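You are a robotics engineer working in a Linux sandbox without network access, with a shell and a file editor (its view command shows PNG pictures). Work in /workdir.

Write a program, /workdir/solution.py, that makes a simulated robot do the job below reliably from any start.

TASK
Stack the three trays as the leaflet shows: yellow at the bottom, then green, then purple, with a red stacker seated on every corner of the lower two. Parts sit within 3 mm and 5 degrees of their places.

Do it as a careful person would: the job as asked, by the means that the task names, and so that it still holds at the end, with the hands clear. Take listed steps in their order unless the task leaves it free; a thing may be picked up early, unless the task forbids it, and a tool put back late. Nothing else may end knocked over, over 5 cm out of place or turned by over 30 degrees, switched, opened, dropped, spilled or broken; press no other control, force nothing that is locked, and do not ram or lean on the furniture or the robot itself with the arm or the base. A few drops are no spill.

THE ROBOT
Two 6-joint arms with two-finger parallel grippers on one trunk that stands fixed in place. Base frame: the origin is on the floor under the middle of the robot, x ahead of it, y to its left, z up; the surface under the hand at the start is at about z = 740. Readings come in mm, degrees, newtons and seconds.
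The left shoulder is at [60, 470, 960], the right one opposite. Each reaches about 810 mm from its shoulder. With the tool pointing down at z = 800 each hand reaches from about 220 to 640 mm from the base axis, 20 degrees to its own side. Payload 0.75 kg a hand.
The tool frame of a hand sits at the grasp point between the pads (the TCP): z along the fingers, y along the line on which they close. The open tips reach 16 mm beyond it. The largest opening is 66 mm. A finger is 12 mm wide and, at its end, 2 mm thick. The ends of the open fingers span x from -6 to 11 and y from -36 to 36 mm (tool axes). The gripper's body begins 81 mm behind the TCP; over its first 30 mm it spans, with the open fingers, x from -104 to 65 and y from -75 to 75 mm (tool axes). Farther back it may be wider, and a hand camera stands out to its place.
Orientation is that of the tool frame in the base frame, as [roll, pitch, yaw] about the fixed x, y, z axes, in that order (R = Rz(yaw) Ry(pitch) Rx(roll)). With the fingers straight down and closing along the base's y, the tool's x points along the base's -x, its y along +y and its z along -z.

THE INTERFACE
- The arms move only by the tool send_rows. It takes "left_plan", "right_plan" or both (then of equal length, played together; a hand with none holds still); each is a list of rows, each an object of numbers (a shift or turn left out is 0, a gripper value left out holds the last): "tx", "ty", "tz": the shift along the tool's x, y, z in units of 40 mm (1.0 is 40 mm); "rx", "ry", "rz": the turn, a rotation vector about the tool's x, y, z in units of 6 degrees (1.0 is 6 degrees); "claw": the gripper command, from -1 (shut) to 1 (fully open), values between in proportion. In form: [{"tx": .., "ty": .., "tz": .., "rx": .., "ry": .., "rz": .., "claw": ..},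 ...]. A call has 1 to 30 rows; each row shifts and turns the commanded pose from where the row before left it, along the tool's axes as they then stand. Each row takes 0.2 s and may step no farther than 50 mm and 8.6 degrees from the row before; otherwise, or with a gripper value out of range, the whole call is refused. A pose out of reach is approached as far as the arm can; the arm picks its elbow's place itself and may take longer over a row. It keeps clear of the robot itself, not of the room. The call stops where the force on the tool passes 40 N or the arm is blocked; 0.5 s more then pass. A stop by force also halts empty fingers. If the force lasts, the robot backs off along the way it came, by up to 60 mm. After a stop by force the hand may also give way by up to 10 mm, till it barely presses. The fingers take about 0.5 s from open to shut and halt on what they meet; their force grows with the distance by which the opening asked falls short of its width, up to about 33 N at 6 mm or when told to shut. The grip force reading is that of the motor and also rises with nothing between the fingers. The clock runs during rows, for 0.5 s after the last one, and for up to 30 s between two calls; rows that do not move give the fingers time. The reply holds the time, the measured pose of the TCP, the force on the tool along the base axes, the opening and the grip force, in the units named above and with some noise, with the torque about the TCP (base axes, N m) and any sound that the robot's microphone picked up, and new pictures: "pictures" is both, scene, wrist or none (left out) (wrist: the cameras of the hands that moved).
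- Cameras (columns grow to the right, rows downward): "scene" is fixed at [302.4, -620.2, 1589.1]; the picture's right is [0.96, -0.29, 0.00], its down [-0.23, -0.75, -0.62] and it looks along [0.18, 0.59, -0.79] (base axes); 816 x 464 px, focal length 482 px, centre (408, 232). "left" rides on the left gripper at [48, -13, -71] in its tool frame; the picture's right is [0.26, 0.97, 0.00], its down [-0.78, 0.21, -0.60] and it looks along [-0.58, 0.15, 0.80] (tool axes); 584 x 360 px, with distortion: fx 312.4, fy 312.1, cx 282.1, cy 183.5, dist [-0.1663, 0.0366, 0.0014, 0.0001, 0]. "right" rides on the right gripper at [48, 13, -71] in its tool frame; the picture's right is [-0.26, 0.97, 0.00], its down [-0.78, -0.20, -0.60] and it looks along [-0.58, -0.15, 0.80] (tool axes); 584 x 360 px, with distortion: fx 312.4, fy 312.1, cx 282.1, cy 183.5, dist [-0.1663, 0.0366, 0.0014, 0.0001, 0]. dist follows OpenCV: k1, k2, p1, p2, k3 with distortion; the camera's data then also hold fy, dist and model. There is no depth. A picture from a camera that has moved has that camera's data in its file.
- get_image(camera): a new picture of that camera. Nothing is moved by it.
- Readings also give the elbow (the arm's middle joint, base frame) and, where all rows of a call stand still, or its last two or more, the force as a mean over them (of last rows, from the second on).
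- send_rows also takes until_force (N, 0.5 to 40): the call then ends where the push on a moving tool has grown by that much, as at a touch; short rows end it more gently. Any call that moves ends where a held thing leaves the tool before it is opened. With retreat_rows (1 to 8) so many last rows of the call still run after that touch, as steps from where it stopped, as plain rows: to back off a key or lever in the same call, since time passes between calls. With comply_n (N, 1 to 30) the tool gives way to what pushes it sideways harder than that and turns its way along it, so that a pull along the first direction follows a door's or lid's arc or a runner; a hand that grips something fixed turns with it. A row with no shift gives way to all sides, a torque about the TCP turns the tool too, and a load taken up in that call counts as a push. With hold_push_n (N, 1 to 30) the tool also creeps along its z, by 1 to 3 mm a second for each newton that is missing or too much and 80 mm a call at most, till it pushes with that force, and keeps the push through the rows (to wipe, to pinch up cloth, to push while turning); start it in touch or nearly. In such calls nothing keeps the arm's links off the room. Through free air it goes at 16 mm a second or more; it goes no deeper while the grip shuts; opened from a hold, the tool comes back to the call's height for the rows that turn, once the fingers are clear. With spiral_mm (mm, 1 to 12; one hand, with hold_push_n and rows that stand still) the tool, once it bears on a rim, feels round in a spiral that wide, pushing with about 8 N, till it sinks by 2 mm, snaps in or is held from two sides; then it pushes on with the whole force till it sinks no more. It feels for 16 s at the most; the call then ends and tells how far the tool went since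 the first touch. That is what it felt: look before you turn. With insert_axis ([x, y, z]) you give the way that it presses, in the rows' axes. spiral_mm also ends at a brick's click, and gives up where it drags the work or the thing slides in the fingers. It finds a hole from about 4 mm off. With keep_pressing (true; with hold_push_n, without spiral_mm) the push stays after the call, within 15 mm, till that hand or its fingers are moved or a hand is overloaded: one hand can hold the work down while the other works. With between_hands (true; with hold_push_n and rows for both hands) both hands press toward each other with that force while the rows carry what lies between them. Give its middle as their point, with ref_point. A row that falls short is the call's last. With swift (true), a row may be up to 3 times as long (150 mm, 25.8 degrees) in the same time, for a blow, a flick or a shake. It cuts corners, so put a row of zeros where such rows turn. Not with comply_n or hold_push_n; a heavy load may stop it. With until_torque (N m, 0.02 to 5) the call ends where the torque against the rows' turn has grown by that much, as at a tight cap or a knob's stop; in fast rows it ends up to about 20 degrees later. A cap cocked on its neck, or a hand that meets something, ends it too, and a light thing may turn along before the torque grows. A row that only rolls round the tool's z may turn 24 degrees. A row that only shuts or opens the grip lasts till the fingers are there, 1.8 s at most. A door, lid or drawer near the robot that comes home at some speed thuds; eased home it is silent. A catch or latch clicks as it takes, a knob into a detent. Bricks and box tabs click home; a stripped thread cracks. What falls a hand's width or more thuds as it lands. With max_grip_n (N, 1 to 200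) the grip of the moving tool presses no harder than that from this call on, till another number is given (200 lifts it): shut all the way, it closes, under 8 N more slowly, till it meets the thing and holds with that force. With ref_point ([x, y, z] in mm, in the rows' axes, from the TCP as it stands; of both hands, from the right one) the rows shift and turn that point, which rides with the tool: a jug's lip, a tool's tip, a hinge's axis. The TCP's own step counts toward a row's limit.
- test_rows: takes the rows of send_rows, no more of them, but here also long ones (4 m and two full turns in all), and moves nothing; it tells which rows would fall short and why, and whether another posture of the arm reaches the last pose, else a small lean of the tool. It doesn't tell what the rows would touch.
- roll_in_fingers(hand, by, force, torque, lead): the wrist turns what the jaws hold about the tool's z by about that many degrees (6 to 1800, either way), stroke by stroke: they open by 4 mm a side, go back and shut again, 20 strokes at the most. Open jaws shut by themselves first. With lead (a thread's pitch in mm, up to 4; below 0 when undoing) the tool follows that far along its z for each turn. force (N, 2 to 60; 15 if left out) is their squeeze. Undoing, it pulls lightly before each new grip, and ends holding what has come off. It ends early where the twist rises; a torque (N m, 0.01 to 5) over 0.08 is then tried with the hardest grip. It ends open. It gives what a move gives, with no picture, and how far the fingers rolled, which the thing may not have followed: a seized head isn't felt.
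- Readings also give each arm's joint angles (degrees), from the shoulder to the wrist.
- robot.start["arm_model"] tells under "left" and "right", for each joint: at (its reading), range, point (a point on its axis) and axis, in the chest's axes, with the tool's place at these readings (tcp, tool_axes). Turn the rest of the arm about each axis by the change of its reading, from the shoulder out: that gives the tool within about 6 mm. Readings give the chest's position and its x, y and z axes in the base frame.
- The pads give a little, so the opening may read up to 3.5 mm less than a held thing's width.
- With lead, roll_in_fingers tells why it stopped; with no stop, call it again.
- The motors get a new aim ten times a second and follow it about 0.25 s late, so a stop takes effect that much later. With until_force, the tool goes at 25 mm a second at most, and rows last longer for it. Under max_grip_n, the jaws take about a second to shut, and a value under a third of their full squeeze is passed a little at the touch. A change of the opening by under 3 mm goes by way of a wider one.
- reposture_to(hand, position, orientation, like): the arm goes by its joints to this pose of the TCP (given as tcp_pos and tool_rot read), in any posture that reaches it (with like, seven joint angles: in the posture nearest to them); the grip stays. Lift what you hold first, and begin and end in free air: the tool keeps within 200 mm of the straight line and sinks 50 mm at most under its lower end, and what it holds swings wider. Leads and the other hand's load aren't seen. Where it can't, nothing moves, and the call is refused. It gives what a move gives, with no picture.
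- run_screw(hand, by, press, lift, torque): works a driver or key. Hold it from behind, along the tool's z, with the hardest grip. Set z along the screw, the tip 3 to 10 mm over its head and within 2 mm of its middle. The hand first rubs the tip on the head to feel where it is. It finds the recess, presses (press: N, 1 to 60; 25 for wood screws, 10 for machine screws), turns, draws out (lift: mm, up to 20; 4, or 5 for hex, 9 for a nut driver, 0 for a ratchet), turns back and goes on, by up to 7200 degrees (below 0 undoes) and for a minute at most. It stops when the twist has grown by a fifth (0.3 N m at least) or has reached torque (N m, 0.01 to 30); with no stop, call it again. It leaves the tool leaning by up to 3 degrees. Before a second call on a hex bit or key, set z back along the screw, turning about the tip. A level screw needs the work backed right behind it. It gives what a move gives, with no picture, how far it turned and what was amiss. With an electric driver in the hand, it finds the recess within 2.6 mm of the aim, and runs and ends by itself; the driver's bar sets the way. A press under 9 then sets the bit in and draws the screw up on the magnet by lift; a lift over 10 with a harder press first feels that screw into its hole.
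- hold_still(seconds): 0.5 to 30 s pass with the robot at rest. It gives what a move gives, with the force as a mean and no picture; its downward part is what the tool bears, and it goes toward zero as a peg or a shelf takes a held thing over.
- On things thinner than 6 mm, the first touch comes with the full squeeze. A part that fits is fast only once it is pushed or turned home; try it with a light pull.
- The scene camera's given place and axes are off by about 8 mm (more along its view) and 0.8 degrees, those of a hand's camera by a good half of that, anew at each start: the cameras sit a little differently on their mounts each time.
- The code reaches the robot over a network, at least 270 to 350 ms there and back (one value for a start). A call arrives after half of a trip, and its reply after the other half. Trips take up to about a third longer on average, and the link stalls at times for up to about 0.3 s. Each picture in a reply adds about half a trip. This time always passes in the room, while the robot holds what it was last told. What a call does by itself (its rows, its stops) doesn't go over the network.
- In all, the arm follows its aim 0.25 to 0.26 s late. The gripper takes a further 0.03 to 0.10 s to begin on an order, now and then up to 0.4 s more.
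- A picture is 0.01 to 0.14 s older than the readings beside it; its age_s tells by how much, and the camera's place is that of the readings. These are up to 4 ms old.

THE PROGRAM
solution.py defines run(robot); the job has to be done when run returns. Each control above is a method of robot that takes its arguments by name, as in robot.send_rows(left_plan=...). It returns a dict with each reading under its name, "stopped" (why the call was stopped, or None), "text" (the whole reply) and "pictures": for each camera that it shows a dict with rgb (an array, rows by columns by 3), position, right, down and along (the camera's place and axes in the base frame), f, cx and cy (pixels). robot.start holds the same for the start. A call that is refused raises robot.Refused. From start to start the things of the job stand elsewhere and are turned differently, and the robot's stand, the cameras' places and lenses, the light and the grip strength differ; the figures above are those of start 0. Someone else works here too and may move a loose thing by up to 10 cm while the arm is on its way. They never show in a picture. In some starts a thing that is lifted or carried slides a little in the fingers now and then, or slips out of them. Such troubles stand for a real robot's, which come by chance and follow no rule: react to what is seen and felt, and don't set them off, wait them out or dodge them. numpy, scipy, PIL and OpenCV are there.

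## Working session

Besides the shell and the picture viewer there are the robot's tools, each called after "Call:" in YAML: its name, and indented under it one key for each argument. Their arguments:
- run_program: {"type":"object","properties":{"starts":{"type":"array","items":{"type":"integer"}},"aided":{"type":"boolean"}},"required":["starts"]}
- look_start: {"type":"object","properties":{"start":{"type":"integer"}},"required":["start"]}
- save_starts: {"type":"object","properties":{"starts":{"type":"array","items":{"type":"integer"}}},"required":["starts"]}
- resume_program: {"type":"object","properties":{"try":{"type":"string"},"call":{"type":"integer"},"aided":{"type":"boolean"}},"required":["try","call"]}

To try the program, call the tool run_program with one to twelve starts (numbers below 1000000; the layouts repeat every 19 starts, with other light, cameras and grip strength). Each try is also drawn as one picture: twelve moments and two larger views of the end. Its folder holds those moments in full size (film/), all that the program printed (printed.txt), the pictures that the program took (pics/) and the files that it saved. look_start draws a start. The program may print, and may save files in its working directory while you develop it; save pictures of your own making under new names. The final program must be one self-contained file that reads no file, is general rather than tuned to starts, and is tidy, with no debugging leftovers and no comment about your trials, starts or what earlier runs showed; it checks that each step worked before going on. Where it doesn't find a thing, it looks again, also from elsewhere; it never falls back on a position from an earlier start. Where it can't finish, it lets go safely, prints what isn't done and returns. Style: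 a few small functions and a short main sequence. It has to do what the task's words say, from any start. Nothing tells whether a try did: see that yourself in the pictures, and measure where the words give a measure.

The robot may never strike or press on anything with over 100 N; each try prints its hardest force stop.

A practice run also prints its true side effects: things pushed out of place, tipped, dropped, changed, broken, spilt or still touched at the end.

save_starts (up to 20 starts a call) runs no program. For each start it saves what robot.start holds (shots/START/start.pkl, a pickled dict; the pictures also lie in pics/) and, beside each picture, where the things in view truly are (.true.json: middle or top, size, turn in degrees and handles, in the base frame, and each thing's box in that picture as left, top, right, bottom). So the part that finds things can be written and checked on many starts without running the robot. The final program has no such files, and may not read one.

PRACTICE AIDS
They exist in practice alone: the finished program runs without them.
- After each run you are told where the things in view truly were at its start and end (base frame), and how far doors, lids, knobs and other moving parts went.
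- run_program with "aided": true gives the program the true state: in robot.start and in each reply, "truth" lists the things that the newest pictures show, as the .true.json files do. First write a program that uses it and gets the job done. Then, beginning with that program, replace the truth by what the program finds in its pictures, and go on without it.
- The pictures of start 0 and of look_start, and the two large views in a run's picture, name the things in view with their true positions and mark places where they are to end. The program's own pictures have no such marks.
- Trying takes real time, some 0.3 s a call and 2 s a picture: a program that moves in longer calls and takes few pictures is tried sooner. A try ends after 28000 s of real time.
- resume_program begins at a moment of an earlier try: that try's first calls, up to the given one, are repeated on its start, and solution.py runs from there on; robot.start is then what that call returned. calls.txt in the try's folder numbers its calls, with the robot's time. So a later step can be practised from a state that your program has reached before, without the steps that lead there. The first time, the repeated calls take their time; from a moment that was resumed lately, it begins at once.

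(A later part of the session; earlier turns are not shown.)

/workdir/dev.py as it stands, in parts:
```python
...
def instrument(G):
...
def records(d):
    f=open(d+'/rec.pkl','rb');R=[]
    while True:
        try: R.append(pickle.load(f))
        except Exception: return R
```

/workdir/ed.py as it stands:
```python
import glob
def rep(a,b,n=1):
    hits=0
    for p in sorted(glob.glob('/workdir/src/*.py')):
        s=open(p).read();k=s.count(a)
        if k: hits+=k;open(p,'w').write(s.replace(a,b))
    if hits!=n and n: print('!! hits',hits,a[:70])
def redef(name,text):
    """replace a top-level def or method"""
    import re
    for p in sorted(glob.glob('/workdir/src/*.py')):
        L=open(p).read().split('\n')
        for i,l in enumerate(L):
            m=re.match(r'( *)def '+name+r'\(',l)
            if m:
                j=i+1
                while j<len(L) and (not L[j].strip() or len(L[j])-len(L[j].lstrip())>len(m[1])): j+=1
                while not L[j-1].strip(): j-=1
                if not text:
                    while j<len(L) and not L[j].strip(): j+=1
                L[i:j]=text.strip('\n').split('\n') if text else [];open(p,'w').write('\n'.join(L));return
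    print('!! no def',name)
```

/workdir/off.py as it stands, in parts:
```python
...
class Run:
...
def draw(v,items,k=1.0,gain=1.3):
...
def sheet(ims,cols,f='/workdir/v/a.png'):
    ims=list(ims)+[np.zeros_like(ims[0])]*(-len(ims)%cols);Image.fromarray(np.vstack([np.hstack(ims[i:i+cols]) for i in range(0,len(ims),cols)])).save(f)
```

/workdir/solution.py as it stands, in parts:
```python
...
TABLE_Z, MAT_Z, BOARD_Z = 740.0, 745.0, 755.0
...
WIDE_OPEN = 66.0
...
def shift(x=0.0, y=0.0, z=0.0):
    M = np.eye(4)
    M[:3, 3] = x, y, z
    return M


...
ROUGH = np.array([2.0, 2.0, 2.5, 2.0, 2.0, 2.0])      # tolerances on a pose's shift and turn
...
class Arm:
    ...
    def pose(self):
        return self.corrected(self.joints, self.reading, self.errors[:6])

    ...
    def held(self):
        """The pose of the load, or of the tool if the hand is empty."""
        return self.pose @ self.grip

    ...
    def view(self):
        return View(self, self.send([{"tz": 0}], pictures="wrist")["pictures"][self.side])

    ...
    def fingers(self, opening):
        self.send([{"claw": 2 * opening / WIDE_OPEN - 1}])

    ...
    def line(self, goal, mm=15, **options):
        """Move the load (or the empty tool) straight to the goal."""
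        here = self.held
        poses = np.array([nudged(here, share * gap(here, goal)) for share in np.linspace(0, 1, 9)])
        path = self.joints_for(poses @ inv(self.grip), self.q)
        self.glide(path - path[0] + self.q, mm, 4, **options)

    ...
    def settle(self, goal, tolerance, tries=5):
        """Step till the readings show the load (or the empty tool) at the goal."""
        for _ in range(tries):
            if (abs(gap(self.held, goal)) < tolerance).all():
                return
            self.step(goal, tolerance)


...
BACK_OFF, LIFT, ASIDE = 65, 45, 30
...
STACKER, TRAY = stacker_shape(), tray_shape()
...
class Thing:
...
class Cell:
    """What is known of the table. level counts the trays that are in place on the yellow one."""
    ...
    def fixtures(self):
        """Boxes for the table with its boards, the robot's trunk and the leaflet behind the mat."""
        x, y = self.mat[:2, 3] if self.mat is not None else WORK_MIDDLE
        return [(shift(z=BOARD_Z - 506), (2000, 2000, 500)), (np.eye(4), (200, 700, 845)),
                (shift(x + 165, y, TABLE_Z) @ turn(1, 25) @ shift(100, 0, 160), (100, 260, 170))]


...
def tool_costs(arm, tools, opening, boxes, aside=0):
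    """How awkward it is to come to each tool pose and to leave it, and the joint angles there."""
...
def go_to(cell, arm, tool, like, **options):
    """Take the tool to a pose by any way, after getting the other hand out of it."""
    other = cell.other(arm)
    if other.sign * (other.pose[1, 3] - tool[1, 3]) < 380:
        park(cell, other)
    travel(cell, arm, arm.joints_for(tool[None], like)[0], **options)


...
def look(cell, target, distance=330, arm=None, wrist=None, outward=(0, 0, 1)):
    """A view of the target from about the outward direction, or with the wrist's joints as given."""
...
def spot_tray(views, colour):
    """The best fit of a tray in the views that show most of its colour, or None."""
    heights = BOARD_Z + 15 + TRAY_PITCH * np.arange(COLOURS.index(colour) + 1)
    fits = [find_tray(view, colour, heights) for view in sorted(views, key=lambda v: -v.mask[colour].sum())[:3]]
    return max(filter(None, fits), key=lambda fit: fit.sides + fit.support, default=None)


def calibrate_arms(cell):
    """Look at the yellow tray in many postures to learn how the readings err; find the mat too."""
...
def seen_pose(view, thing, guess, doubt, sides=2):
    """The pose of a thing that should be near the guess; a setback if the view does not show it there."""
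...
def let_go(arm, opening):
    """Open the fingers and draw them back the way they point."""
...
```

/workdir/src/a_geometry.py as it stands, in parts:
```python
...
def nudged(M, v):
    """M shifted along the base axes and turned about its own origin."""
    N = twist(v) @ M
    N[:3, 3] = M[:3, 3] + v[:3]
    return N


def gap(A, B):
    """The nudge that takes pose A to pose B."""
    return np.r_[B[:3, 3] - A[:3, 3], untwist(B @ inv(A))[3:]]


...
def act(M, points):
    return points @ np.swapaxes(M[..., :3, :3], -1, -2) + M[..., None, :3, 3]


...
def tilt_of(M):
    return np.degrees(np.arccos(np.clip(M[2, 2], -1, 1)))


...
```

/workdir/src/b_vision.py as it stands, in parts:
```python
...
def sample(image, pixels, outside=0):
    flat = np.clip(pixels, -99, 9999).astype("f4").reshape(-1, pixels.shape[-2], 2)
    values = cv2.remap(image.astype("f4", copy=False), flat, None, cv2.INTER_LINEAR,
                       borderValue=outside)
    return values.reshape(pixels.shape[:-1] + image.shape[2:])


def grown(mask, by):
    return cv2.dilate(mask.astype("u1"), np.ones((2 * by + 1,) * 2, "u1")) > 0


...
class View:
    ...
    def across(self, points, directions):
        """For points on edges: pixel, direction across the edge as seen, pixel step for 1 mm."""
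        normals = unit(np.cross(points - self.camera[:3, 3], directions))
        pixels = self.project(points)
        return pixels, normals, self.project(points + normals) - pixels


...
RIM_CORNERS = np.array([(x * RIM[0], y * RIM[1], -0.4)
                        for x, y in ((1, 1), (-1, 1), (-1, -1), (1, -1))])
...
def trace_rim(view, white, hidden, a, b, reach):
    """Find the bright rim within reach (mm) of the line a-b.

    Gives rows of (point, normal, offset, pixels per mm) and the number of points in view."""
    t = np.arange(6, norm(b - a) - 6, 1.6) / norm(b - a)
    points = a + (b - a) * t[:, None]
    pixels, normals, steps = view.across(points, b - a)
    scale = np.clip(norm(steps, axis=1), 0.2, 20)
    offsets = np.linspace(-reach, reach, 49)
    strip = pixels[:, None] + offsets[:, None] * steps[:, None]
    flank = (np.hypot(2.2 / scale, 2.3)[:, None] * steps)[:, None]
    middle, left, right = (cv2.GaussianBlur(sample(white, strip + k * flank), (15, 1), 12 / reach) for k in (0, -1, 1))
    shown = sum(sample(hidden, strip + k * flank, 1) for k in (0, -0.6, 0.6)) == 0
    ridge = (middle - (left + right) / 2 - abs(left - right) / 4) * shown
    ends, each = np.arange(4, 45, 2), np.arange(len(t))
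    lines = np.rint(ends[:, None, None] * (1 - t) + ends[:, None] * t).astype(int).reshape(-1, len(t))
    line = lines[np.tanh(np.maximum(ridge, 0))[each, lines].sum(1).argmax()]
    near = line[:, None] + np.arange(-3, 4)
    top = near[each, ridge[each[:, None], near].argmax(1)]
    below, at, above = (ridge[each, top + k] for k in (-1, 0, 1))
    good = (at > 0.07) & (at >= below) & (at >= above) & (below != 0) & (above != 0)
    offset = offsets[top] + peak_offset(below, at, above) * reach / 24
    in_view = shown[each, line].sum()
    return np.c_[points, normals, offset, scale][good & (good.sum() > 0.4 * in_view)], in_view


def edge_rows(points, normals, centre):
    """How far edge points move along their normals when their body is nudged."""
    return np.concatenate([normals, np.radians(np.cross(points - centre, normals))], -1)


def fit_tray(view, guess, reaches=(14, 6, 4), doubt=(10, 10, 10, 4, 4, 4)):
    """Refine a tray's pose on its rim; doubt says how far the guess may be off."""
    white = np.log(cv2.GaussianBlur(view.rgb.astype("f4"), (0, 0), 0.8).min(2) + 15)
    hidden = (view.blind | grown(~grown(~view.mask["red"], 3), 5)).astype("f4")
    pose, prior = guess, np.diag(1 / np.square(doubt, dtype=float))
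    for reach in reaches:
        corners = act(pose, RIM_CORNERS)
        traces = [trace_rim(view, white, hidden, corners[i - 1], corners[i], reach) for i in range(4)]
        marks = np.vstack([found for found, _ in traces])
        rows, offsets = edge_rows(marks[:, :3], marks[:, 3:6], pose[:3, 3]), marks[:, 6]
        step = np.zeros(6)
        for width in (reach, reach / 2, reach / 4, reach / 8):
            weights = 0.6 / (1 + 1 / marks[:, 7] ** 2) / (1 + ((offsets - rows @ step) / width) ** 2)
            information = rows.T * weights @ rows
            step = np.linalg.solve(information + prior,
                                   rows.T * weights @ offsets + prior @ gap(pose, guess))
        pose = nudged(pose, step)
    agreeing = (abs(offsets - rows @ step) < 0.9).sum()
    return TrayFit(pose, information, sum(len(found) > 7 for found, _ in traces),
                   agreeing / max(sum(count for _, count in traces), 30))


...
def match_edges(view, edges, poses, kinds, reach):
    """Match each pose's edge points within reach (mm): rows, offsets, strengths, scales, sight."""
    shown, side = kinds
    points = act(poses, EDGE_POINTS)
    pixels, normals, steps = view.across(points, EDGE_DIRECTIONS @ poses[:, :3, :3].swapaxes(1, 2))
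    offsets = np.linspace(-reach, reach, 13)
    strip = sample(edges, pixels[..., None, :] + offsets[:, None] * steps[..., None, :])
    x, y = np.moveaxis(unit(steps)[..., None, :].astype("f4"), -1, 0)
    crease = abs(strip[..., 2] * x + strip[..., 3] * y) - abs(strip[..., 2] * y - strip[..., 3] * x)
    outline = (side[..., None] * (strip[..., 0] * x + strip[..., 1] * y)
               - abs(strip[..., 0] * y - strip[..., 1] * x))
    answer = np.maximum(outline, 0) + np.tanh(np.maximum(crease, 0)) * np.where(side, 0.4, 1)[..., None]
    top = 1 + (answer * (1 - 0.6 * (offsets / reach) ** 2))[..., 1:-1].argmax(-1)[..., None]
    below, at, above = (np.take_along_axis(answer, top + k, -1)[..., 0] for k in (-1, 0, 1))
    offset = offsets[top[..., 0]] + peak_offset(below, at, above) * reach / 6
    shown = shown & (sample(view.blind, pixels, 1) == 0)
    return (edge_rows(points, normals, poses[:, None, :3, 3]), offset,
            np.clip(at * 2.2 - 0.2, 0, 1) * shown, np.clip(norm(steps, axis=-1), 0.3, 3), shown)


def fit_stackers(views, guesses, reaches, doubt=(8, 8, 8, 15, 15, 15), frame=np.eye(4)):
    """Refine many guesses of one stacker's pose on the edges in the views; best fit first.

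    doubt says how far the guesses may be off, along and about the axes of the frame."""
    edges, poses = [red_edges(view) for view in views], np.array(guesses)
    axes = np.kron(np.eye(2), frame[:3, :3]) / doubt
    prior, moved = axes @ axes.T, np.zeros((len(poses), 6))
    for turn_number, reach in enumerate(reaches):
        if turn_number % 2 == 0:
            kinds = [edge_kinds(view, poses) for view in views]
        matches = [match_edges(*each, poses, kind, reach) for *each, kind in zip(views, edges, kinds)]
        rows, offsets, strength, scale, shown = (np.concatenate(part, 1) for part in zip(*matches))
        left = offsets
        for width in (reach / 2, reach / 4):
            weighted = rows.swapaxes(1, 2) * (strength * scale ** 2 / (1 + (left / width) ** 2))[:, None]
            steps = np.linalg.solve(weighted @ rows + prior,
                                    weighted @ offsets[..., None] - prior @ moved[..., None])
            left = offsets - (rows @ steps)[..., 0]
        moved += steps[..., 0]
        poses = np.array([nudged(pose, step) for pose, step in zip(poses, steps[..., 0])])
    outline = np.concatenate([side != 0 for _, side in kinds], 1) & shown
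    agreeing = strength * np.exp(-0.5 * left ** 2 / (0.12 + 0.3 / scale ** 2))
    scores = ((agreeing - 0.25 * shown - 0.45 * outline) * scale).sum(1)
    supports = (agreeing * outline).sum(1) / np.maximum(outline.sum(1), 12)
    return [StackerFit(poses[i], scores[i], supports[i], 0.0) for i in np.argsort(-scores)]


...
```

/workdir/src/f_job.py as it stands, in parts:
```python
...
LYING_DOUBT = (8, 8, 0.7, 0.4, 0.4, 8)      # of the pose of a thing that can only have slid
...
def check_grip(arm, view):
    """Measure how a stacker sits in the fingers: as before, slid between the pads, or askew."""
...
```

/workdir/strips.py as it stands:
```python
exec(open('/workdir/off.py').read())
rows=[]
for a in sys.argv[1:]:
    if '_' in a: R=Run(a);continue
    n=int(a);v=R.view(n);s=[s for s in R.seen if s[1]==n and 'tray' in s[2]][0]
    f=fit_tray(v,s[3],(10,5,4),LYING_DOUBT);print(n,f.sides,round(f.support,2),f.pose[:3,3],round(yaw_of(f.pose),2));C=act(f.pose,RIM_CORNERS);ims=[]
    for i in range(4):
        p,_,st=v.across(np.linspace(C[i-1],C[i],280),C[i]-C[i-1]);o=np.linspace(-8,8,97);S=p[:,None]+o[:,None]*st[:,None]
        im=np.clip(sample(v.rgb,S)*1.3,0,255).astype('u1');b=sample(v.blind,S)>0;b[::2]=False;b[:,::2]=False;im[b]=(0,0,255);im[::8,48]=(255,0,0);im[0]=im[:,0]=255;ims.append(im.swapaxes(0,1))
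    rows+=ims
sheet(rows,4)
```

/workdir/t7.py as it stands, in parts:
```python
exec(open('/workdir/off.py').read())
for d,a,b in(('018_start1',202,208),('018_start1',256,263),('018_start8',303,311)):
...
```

View /workdir/v/a.png

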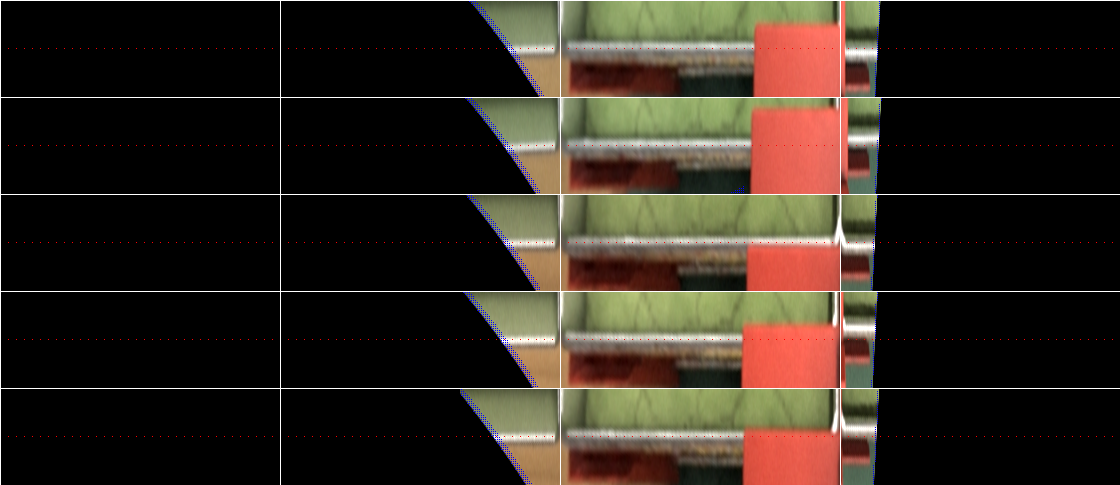

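View /workdir/runs/018_start8/film.png

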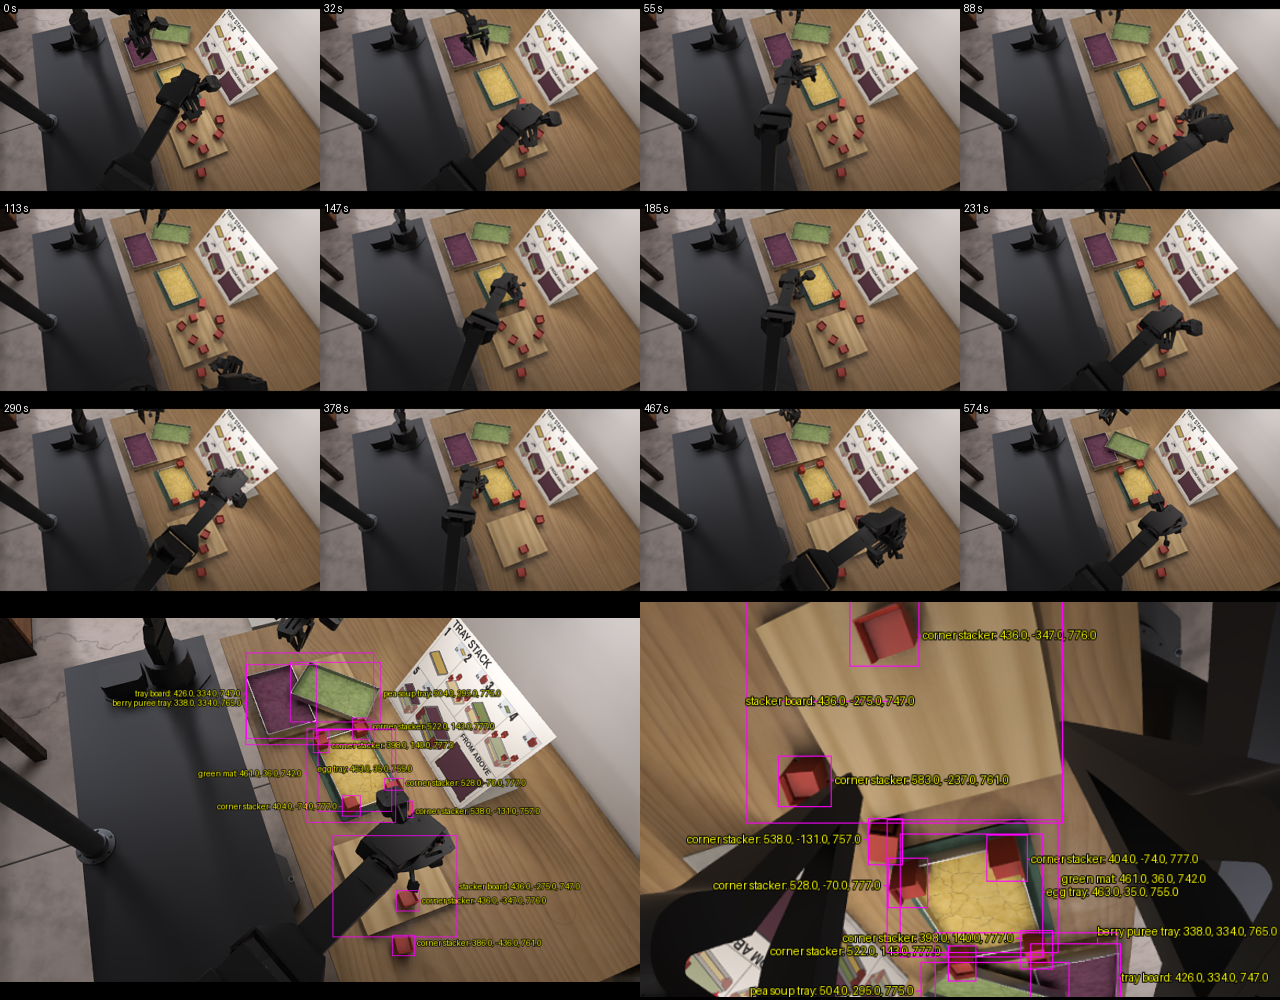

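```bash
cd /workdir && cat src/*.py > solution.py && cat >> solution.py <<'E'

def run(robot):
    cv2.setNumThreads(1)
    cell = Cell(robot)
    calibrate_arms(cell)
    arm = cell.left
    cell.trays["yellow"] = Thing("yellow tray", TRAY, spot_tray([look(cell, (*cell.mat[:2,3], BOARD_Z), 370, arm)], "yellow").pose)
    res=[]
    for depth in (17, 10, 7, 13, 10):
        try:
            cell.trays.pop("green", None)
            fit = spot_tray([look(cell, (500, 320, BOARD_Z), 370)], "green")
            tray = cell.trays["green"] = Thing("green tray", TRAY, fit.pose)
            tools = tray.pose @ TRAY.grasps
            c, q = tool_costs(arm, tools, 12, cell.fixtures())
            i = (c + TRAY.grasp_costs).argmin()
            grasp = shift(z=10 - depth) @ TRAY.grasps[i]
            go_to(cell, arm, tools[i] @ shift(z=-BACK_OFF), q[i], opening=WIDE_OPEN)
            tray.pose = seen_pose(arm.view(), tray, tray.pose, (8,8,3,1,1,8))
            tool = tray.pose @ grasp
            arm.line(tool @ shift(z=-28), opening=12); arm.settle(tool @ shift(z=-28), ROUGH)
            arm.line(tool, 10); arm.settle(tool, [2,2,1,2,2,2], 3)
            got = depth + tool[2,3] - arm.pose[2,3]
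            arm.fingers(0)
            got2 = depth + tool[2,3] - arm.pose[2,3]
            arm.load, arm.grip = tray, inv(arm.pose) @ tray.pose
            res.append(f"| d{depth} got {got:.1f} {got2:.1f}")
            for k in range(3):
                arm.line(shift(z=45) @ tray.pose, 15 + 15 * k)
                r = robot.send_rows(left_plan=[{"tz":0}], pictures="both")
                res.append([(round(r['left_gripper_width'],1), round(r['left_grip_force']), t['tilt'], round(t['centre'][2]+10-arm.held[2,3])) for t in r['truth'] if 'pea' in t['name']])
                arm.line(shift(z=14) @ tray.pose, 15 + 15 * k)
            arm.line(shift(z=1) @ tray.pose)
            let_go(arm, 12)
        except Setback as e:
            res.append(str(e)[:90]); let_go(arm, 12)
    print(*res)

import sys; sys.path.insert(0, '/workdir'); import dev; dev.instrument(globals())
E
```

```text
(no output)
```

Call:
run_program:
  starts: [1,8,3]
  aided: true

```text
start 1: the program ran to its end; ended at 204 s after 124 calls; force stops 1, the hardest at 40 N; side effects: none; picture: runs/019_start1/film.png
truly, at the start (base frame, mm): egg tray middle [481.0, -74.0, 755.0], turned -180.0 degrees; pea soup tray middle [523.0, 316.0, 765.0], turned -93.0 degrees; berry puree tray middle [347.0, 325.0, 765.0], turned -93.0 degrees; corner stacker middle [336.0, -215.0, 776.0], turned -95.0 degrees; corner stacker middle [347.0, -310.0, 776.0], turned -169.0 degrees; corner stacker middle [281.0, -375.0, 776.0], turned -152.0 degrees; corner stacker middle [425.0, -264.0, 776.0], turned 73.0 degrees; corner stacker middle [432.0, -362.0, 776.0], turned 62.0 degrees; corner stacker middle [583.0, -190.0, 761.0], turned 127.0 degrees; corner stacker middle [499.0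, -344.0, 776.0], turned 52.0 degrees; corner stacker middle [498.0, -443.0, 761.0], turned -45.0 degrees; green mat middle [479.0, -15.0, 742.0], turned -90.0 degrees; stacker board middle [402.0, -294.0, 747.0], turned -95.0 degrees; tray board middle [435.0, 321.0, 747.0], turned -93.0 degrees; stacking leaflet middle [769.0, 19.0, 873.0], turned -99.0 degrees
truly, at the end (base frame, mm): egg tray middle [481.0, -74.0, 755.0], turned -180.0 degrees; pea soup tray middle [525.0, 317.0, 765.0], turned -92.0 degrees; berry puree tray middle [347.0, 325.0, 765.0], turned -93.0 degrees; corner stacker middle [336.0, -215.0, 776.0], turned -95.0 degrees; corner stacker middle [347.0, -310.0, 776.0], turned -169.0 degrees; corner stacker middle [281.0, -375.0, 776.0], turned -152.0 degrees; corner stacker middle [425.0, -264.0, 776.0], turned 73.0 degrees; corner stacker middle [432.0, -362.0, 776.0], turned 62.0 degrees; corner stacker middle [583.0, -190.0, 761.0], turned 127.0 degrees; corner stacker middle [499.0, -344.0, 776.0], turned 52.0 degrees; corner stacker middle [498.0, -443.0, 761.0], turned -45.0 degrees; tray board middle [435.0, 320.0, 747.0], turned -93.0 degrees; stacker board middle [402.0, -294.0, 747.0], turned -95.0 degrees; green mat middle [479.0, -15.0, 742.0], turned -90.0 degrees; stacking leaflet middle [769.0, 19.0, 873.0], turned -99.0 degrees
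the left arm stopped: stopped in row 1 (left hand): the force on the tool passed its limit | d10 got 10.1 10.4 [(2.8, 24, 1, -1)] [(2.8, 24, 1, -1)] [(2.8, 25, 2, -1)] | d7 got 7.8 7.4 [(4.8, 24, 17, -21)] [(4.4, 24, 17, -22)] [(4.0, 24, 17, -22)] | d13 got 10.6 10.5 [(2.8, 25, 1, 0)] the left arm stopped: stopped in row 2 (left hand): the held thing left the tool; the comm | d10 got 9.8 9.8 [(2.8, 24, 2, 0)] [(2.8, 24, 2, 0)] [(3.2, 24, 3, -2)]
t 204.3 calls 124

start 8: the program ran to its end; ended at 242 s after 137 calls; force stops 0; side effects: none; picture: runs/019_start8/film.png
truly, at the start (base frame, mm): egg tray middle [461.0, 36.0, 755.0], turned -88.0 degrees; pea soup tray middle [566.0, 397.0, 765.0], turned 150.0 degrees; berry puree tray middle [338.0, 334.0, 765.0], turned -90.0 degrees; corner stacker middle [383.0, -207.0, 776.0], turned -159.0 degrees; corner stacker middle [408.0, -290.0, 776.0], turned 125.0 degrees; corner stacker middle [386.0, -436.0, 761.0], turned 78.0 degrees; corner stacker middle [455.0, -188.0, 776.0], turned -3.0 degrees; corner stacker middle [436.0, -347.0, 776.0], turned 90.0 degrees; corner stacker middle [539.0, -122.0, 760.0], turned -26.0 degrees; corner stacker middle [583.0, -237.0, 761.0], turned 166.0 degrees; corner stacker middle [536.0, -305.0, 776.0], turned 117.0 degrees; stacker board middle [436.0, -275.0, 747.0], turned -90.0 degrees; green mat middle [461.0, 36.0, 742.0], turned -88.0 degrees; tray board middle [426.0, 334.0, 747.0], turned -90.0 degrees
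truly, at the end (base frame, mm): egg tray middle [461.0, 36.0, 755.0], turned -88.0 degrees; pea soup tray middle [571.0, 396.0, 765.0], turned 150.0 degrees; berry puree tray middle [338.0, 334.0, 765.0], turned -90.0 degrees; corner stacker middle [383.0, -207.0, 776.0], turned -159.0 degrees; corner stacker middle [408.0, -290.0, 776.0], turned 125.0 degrees; corner stacker middle [386.0, -436.0, 761.0], turned 78.0 degrees; corner stacker middle [436.0, -347.0, 776.0], turned 90.0 degrees; corner stacker middle [539.0, -122.0, 760.0], turned -26.0 degrees; corner stacker middle [583.0, -237.0, 761.0], turned 166.0 degrees; corner stacker middle [536.0, -305.0, 776.0], turned 117.0 degrees; tray board middle [426.0, 334.0, 747.0], turned -90.0 degrees; stacker board middle [436.0, -275.0, 747.0], turned -90.0 degrees; green mat middle [461.0, 36.0, 742.0], turned -88.0 degrees; stacking leaflet middle [764.0, 35.0, 873.0], turned -88.0 degrees
| d17 got 11.3 11.2 [(2.7, 31, 1, -3)] [(2.7, 31, 1, -2)] [(2.7, 31, 1, -3)] | d10 got 10.7 10.7 [(2.7, 31, 2, -3)] [(2.7, 31, 2, -3)] [(2.7, 31, 2, -3)] | d7 got 8.6 8.3 [(3.8, 31, 16, -23)] [(3.5, 31, 16, -24)] [(3.5, 31, 16, -25)] | d13 got 11.0 11.0 [(2.7, 31, 2, -3)] [(2.7, 32, 2, -3)] [(2.7, 31, 2, -3)] | d10 got 10.5 10.5 [(2.7, 31, 1, -2)] [(2.7, 31, 2, -2)] [(2.7, 31, 2, -2)]
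t 241.5 calls 137

start 3: the program ran to its end; ended at 229 s after 134 calls; force stops 0; side effects: none; picture: runs/019_start3/film.png
truly, at the start (base frame, mm): egg tray middle [514.0, 77.0, 755.0], turned -178.0 degrees; pea soup tray middle [580.0, 367.0, 765.0], turned -92.0 degrees; berry puree tray middle [404.0, 396.0, 765.0], turned 86.0 degrees; corner stacker middle [341.0, -101.0, 761.0], turned 123.0 degrees; corner stacker middle [333.0, -269.0, 776.0], turned 84.0 degrees; corner stacker middle [395.0, -305.0, 776.0], turned -174.0 degrees; corner stacker middle [417.0, -171.0, 776.0], turned -91.0 degrees; corner stacker middle [447.0, -326.0, 776.0], turned 88.0 degrees; corner stacker middle [474.0, -144.0, 776.0], turned 10.0 degrees; corner stacker middle [472.0, -231.0, 776.0], turned 103.0 degrees; corner stacker middle [614.0, -276.0, 757.0], turned -165.0 degrees; green mat middle [513.0, 38.0, 742.0], turned -97.0 degrees; tray board middle [493.0, 369.0, 747.0], turned -92.0 degrees; stacker board middle [449.0, -254.0, 747.0], turned -92.0 degrees; stacking leaflet middle [789.0, 33.0, 873.0], turned -88.0 degrees
truly, at the end (base frame, mm): egg tray middle [514.0, 77.0, 755.0], turned -178.0 degrees; pea soup tray middle [585.0, 369.0, 765.0], turned -92.0 degrees; berry puree tray middle [405.0, 396.0, 765.0], turned 86.0 degrees; corner stacker middle [341.0, -101.0, 761.0], turned 123.0 degrees; corner stacker middle [333.0, -269.0, 776.0], turned 84.0 degrees; corner stacker middle [395.0, -305.0, 776.0], turned -174.0 degrees; corner stacker middle [417.0, -171.0, 776.0], turned -91.0 degrees; corner stacker middle [447.0, -326.0, 776.0], turned 88.0 degrees; corner stacker middle [474.0, -144.0, 776.0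], turned 10.0 degrees; corner stacker middle [472.0, -231.0, 776.0], turned 103.0 degrees; corner stacker middle [614.0, -276.0, 757.0], turned -165.0 degrees; tray board middle [493.0, 369.0, 747.0], turned -92.0 degrees; stacker board middle [449.0, -254.0, 747.0], turned -92.0 degrees; green mat middle [513.0, 38.0, 742.0], turned -97.0 degrees; stacking leaflet middle [789.0, 33.0, 873.0], turned -88.0 degrees
| d17 got 12.5 12.3 [(2.6, 33, 1, -2)] [(2.6, 33, 1, -1)] [(2.6, 33, 1, -1)] | d10 got 10.2 9.4 [(2.6, 33, 1, 1)] [(2.6, 33, 1, 0)] [(2.6, 33, 1, 0)] | d7 got 7.9 8.2 [(2.6, 33, 2, 0)] [(2.6, 32, 2, -1)] [(2.6, 33, 2, -1)] | d13 got 10.7 10.3 [(2.6, 33, 1, 0)] [(2.6, 33, 1, 0)] [(2.6, 33, 1, 0)] | d10 got 10.1 10.1 [(2.6, 33, 1, 0)] [(2.6, 33, 1, -1)] [(2.6, 33, 1, 1)]
t 228.3 calls 134
```

```bash
cd /workdir
cat > t8.py <<'E'
exec(open('/workdir/off.py').read())
ims=[]
for a in sys.argv[1:]:
    if '_' in a: R=Run(a);continue
    n=int(a);v=R.view(n);s=[s for s in R.seen if s[1]==n and 'tray' in s[2]][0]
    f=fit_tray(v,s[3],(10,5,4),LYING_DOUBT);C=act(f.pose,RIM_CORNERS)
    white=np.log(cv2.GaussianBlur(v.rgb.astype("f4"), (0, 0), 0.8).min(2) + 15);hid=(v.blind|grown(v.mask['red'],1))
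    for i in range(4):
        P=np.linspace(C[i-1],C[i],280)[12:-12];p,nr,st=v.across(P,C[i]-C[i-1]);o=np.linspace(-8,8,161)*np.sign(nr[0]@(P.mean(0)-f.pose[:3,3]));S=p[:,None]+o[:,None]*st[:,None]
        ok=sample(hid,S,1)[:,60:100].sum(1)==0
        if ok.sum()<25: continue
        im=np.full((260,161,3),255,'u1');im[:130]=cv2.resize(np.clip(sample(v.rgb,S[ok])*1.2,0,255).astype('u1'),(161,130));pr=sample(white,S[ok]).mean(0)
        cv2.polylines(im,[np.c_[np.arange(161),259-(pr-3)*50].astype('i4')],False,(0,0,0));im[::6,80]=(255,0,0);im[:,0]=0;cv2.putText(im,f'{n}.{i}',(4,255),0,.4,(0,0,0));ims.append(im)
sheet(ims,9)
E
python3 t8.py 018_start1 289 86 88 018_start2 259 311 018_start8 219 221 73 76 018_start5 274; python3 - <<'E'
import glob,dev
for d in sorted(glob.glob('/workdir/runs/01[3-9]*')):
    try: R=[r[3] for r in dev.records(d) if r[0]=='reply']
    except: continue
    print(d[-10:],max(r.get('left_grip_force',0) for r in R),max(r.get('right_grip_force',0) for r in R),end='; ')
E
```

```text
013_start1 0.2 24.3; 013_start8 0.2 0.3; 014_start1 0.2 24.5; 014_start8 0.2 31.7; 017_start1 24.5 24.6; 017_start2 33.4 33.6; 017_start5 33.9 33.5; 017_start8 31.4 31.4; 018_start1 24.5 24.7; 018_start2 33.7 33.6; 018_start5 33.4 33.7; 018_start8 31.4 31.7; 019_start1 24.7 0.3; 019_start3 33.6 0.2; 019_start8 31.6 0.3; Traceback (most recent call last):
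  File "/workdir/t8.py", line 5, in <module>
    n=int(a);v=R.view(n);s=[s for s in R.seen if s[1]==n and 'tray' in s[2]][0]
               ~~~~~~^^^
  File "<string>", line 10, in view
KeyError: 86
```

View /workdir/v/a.png

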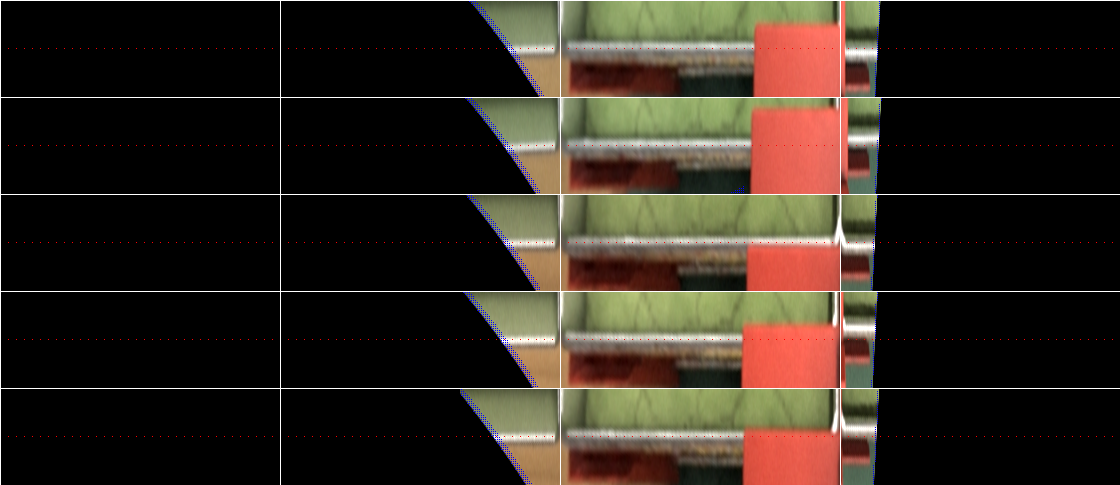

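```bash
cd /workdir && python3 t8.py 018_start1 289 017_start1 86 88 018_start2 259 311 018_start8 219 221  018_start5 274
```

```text
(no output)
```

View /workdir/v/a.png

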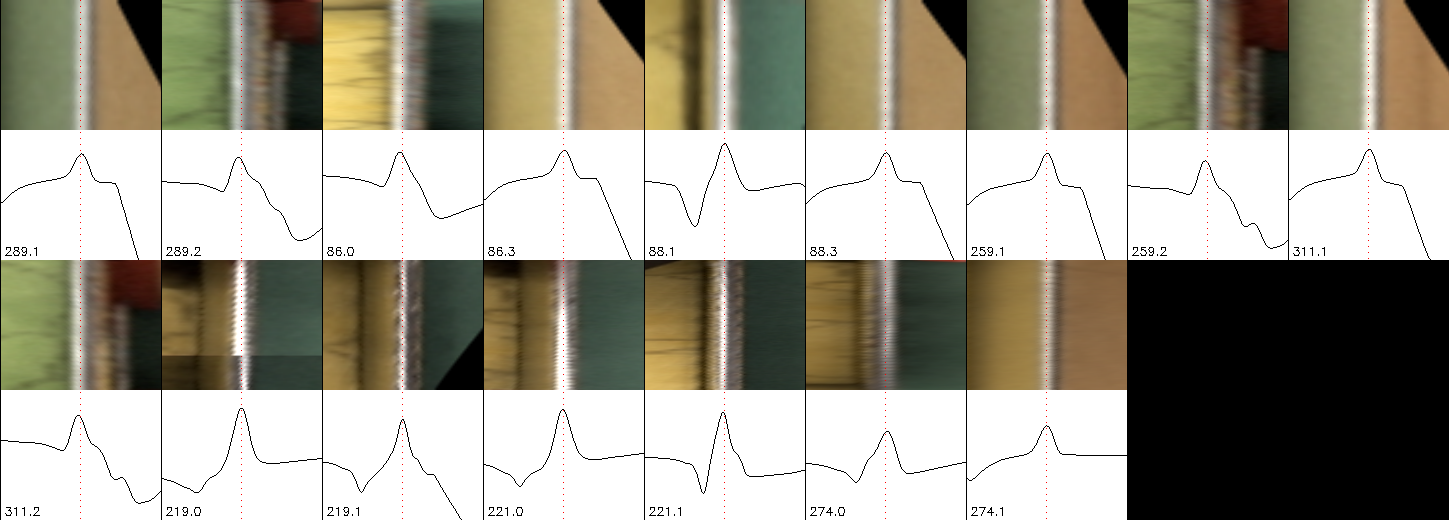

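```bash
cd /workdir && python3 - <<'E'
from ed import *
rep("    in_view = shown[each, line].sum()\n","    in_view = (good | shown[each[:, None], near].all(1)).sum()\n")
rep("""grown(~grown(~view.mask["red"], 3), 5)""","""grown(~grown(~view.mask["red"], 3), 4)""")
E
python3 strips.py 018_start1 289 343 018_start2 259 311 363
cat > t9.py <<'E'
exec(open('/workdir/off.py').read())
R=Run('018_start5');ims=[]
for n in (94,156):
    v=R.view(n);s=[s for s in R.seen if s[1]==n][0];arm=v.arm;arm.grip=s[4]
    for axis, angles, doubt in ((1, [0], (4, 2, 4, 0.4, 0.4, 0.4)),(1, range(-30, 31, 10), (8, 2, 8, 0.4, 10, 0.4)),(2, range(-30, 31, 15), (8, 8, 8, 10, 10, 10))):
        guesses = [arm.pose @ nudged(arm.grip, np.eye(6)[3 + axis] * angle) for angle in angles]
        f = fit_stackers([v], guesses, (7, 5, 3, 2, 1.5, 1.2), doubt, arm.pose)[0]
        print(n,f.support,f.score,gap(s[4],inv(v.arm.pose)@f.pose))
        ims.append(draw(v,[('s',f.pose)],2.2,2)[100:520,350:820])
sheet(ims,3)
E
python3 t9.py; grep -h " grip " runs/01[78]_start5/trace.txt | sed 's/  */ /g' | cut -d']' -f2,3
```

```text
289 3 0.88 [472.69   5.43 808.67] 91.14
343 3 0.98 [472.82   5.15 809.44] 91.06
259 2 0.95 [498.93 -11.2  807.98] 88.02
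311 2 0.9 [499.91 -11.49 807.83] 88.25
363 2 0.94 [499.2  -11.34 807.82] 88.2
94 0.4454345727958723 23.683623487156076 [ 4.39  2.82 -8.18 -0.09  0.09  0.1 ]
94 0.4534662937966843 30.065199914564452 [ 4.89  2.87 -8.48 -0.15  1.84  0.03]
94 0.41999155712261327 29.25043811686184 [ 5.45  3.3  -9.12 -2.25  3.4  -0.64]
156 0.4683973942134738 9.558495569285512 [ 2.08  2.84 -9.61  0.05  0.04 -0.06]
156 0.4133786110027774 21.575429446441223 [ 5.93  2.87 -8.96  0.    1.46 -0.08]
156 0.9305414061248314 23.574838901103785 [-0.03 -0.14 -2.41  0.57 -0.14  0.01]
 y-79.5 t0.4 [-0.5 -0.2 -2.7 -0. -0.1 0.1] ['0.93/36', '0.94/33', '0.93/38'
 y94.0 t3.6 [-1.3 0.1 3. -0.1 2.9 0.1] ['0.82/64', '0.93/78', '0.90/77'
 y93.7 t3.5 [ 1.4 0.1 -1.1 -0.3 2.9 0.1] ['0.86/57', '0.87/76', '0.89/78'
 y91.6 t0.8 [-0.8 -0.1 -1.1 -0.1 -0.1 -0.1] ['0.79/34', '0.80/35', '0.81/36'
 y120.1 t0.4 [ 0. 0.1 -0.5 0. 0.2 -0.1] ['0.83/51', '0.82/52', '0.82/53'
 y120.1 t1.1 [-0.7 -0.4 -3.3 0. 0. -0.1] ['0.90/26', '0.91/27', '0.19/-42'
 y-176.0 t0.8 [ 0.1 0.1 -0.1 -0.1 0. -0.1] ['0.93/82', '0.94/83', '0.94/83'
 y-176.0 t0.6 [-0.1 -0. 0.1 -0. 0.1 0. ] ['0.95/87', '0.96/88', '0.96/88'
 y76.5 t0.7 [-1.3 -0.1 -2.8 0.1 -0. 0.1] ['0.86/52', '0.87/53', '0.85/52'
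 y3.6 t0.7 [-0.1 0.1 0.1 -0.2 0.1 -0. ] ['0.91/74', '0.91/74', '0.90/77'
 y3.5 t0.9 [-0. 0. 0.1 -0.1 0.1 -0. ] ['0.91/74', '0.91/74', '0.90/76'
 ['0.45/24', '0.45/30', '0.42/29'] 
 ['0.45/21', '0.45/25', '0.43/24'] 
 ['0.47/10', '0.41/22', '0.93/24'] 
 y-78.5 t0.6 [ 0.1 -0.1 -2.5 0.1 0. -0.1] ['0.91/33', '0.44/27', '0.92/34'
 y-78.5 t0.6 [-0.5 -0. -2. 0.1 0.1 -0.1] ['0.92/25', '0.43/31', '0.92/25'
 y93.7 t1.2 [ 0. 0.1 -0.2 0. 0.1 0.1] ['0.93/71', '0.93/78', '0.93/72'
 y94.1 t1.0 [ 0. 0. -0. 0. 0.1 0. ] ['0.94/79', '0.94/79', '0.93/74'
 y94.1 t0.9 [-0. -0.1 0. -0. 0.1 0.1] ['0.94/72', '0.94/79', '0.91/66'
 y94.4 t1.1 [ 0. 0. -0. -0. -0. -0.] ['0.94/78', '0.94/80', '0.94/76'
 y91.8 t0.5 [-1.8 -0.1 -2.8 -0. 0.1 0.2] ['0.79/43', '0.78/45', '0.78/45'
 y119.8 t0.1 [ 0. 0. -0.4 0.2 0.2 0. ] ['0.84/69', '0.84/69', '0.85/70'
 y121.0 t0.4 [-0.6 -0.1 -1.5 0.2 0. -0.3] ['0.90/16', '0.90/15', '0.66/-15'
 y-176.0 t0.7 [-0.1 0. 0.2 0. 0. 0. ] ['0.94/80', '0.95/81', '0.95/83'
 y-175.3 t0.5 [ 0.3 0. -0.2 0. 0.6 0.1] ['0.95/86', '0.96/108', '0.96/87'
```

View /workdir/v/a.png

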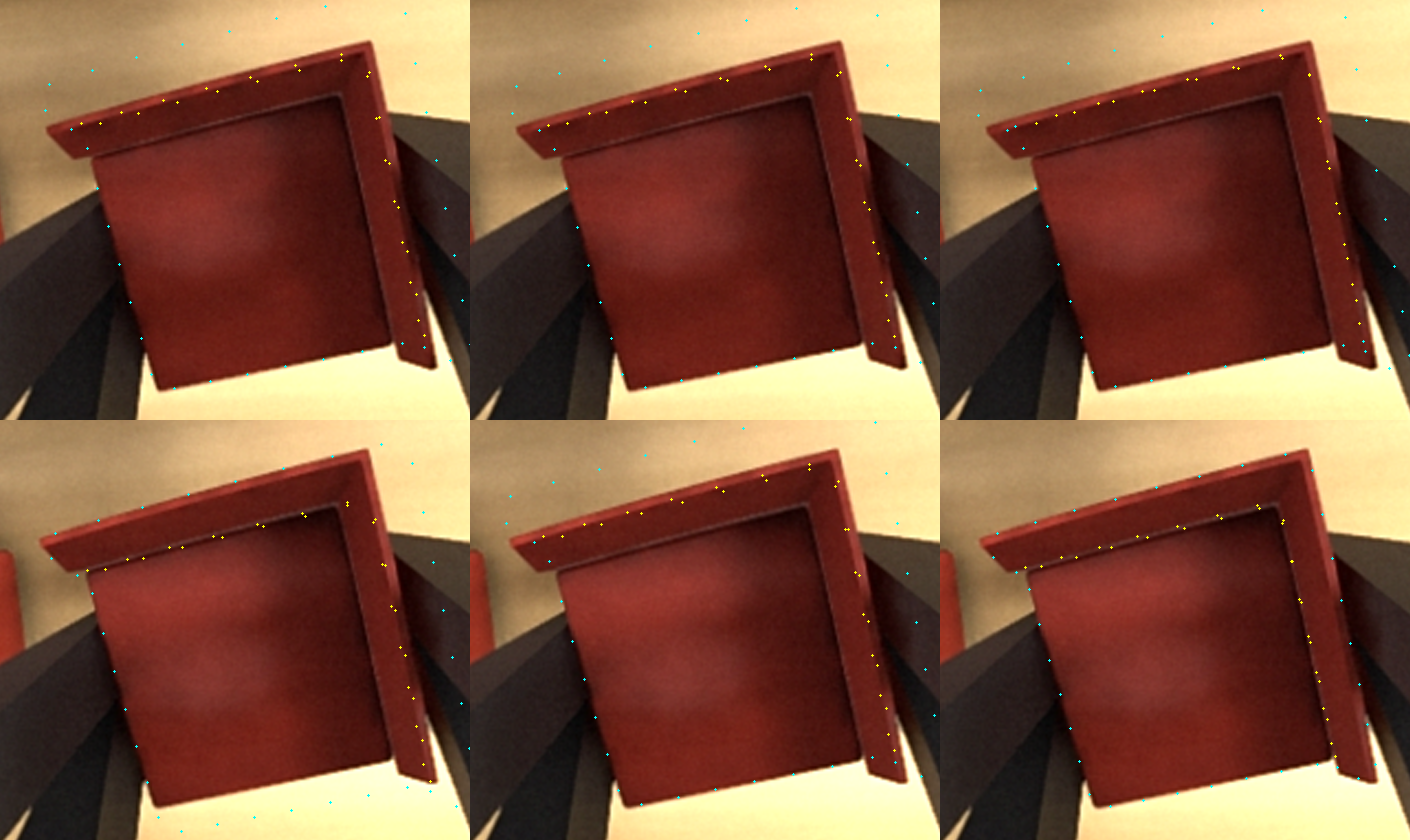

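```bash
cd /workdir && cat > rg.py <<'E'
# regression of check_grip / seen stacker over recorded runs
exec(open('/workdir/off.py').read())
def truth(R,n,M):
    T=[t for t in R.reply[n].get('truth') or [] if 'corner' in t['name']]
    return min(T,key=lambda t:norm(t['centre']-M[:3,3])) if T else None
if __name__=='__main__':
  E=[]
  for d in sorted(sum((glob.glob('runs/'+a) for a in sys.argv[1:]),[])):
    R=Run(d[5:])
    for s in R.seen:
        if s[2]!='grip': continue
        v=R.view(s[1]);arm=v.arm;arm.grip=s[4]
        try: check_grip(arm,v)
        except Setback as e: print(d,s[1],'FAIL');continue
        t=truth(R,s[1],arm.held);g=gap(s[4],arm.grip)
        e=tilt_of(arm.held)-t['tilt'] if t else 0
        E.append(np.r_[g,e])
        if abs(e)>2 or abs(g[1])>1 or abs(g[2])>3.5: print(d,s[1],g,e)
  print(len(E),np.mean(E,0),np.std(E,0))
E
python3 rg.py '01[78]*'
python3 - <<'E'
from ed import *
rep("""    shown = shown & (sample(view.blind, pixels, 1) == 0)
    return (edge_rows(points, normals, poses[:, None, :3, 3]), offset,
            np.clip(at * 2.2 - 0.2, 0, 1) * shown, np.clip(norm(steps, axis=-1), 0.3, 3), shown)
""","""    shown = shown & (sample(view.blind, pixels, 1) == 0)
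    strength = np.clip(at * 2.2 - 0.2, 0, 1) * shown * np.where(side, 1, min(3 / reach, 1) ** 2)
    bare = shown & (sample(view.mask["red"], pixels + 1.5 * side[..., None] * steps) == 0)
    return (edge_rows(points, normals, poses[:, None, :3, 3]), offset, strength,
            np.clip(norm(steps, axis=-1), 0.3, 3), shown, bare)
""")
rep('''"""Match each pose's edge points within reach (mm): rows, offsets, strengths, scales, sight."""''','''"""Match each pose's edge points within reach (mm).

    Gives their rows, offsets, strengths and pixels per mm, which are in view and which lack red."""''')
rep("rows, offsets, strength, scale, shown = (","rows, offsets, strength, scale, shown, bare = (")
rep("- 0.45 * outline) * scale","- 0.45 * outline - bare) * scale")
E
python3 rg.py '01[78]*'
```

```text
runs/017_start5 105 [ 1.37  0.15 -1.1  -0.28  2.94  0.08] 2.4635776922950603
runs/018_start2 94 [-2.38 -0.34  1.34 -0.11  0.15 -0.03] -3.2052755692914903
runs/018_start2 117 [-0.03  0.07  3.52  0.08  2.73  0.1 ] 0.9887493832397345
runs/018_start2 366 [-1.11 -0.08  3.72  0.08  6.69 -0.25] 0.4701843209636083
runs/018_start5 94 FAIL
runs/018_start5 97 FAIL
runs/018_start5 156 FAIL
120 [-0.16 -0.06 -0.34 -0.02  0.35 -0.02  0.09] [0.77 0.15 1.27 0.12 1.16 0.15 0.75]
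runs/017_start1 125 [ 1.5  -0.44 -2.2   0.04  3.26  0.47] 3.364973058237181
runs/018_start2 94 [-2.38 -0.34  1.34 -0.11  0.15 -0.03] -3.206496126718002
runs/018_start2 117 [-0.03  0.08  3.52  0.07  2.74  0.1 ] 0.9901031316040965
runs/018_start2 366 [-1.11 -0.07  3.71  0.04  6.68 -0.25] 0.46224742640824523
123 [-0.18 -0.07 -0.36 -0.01  0.36 -0.01  0.14] [0.76 0.16 1.27 0.11 1.15 0.16 0.75]
```

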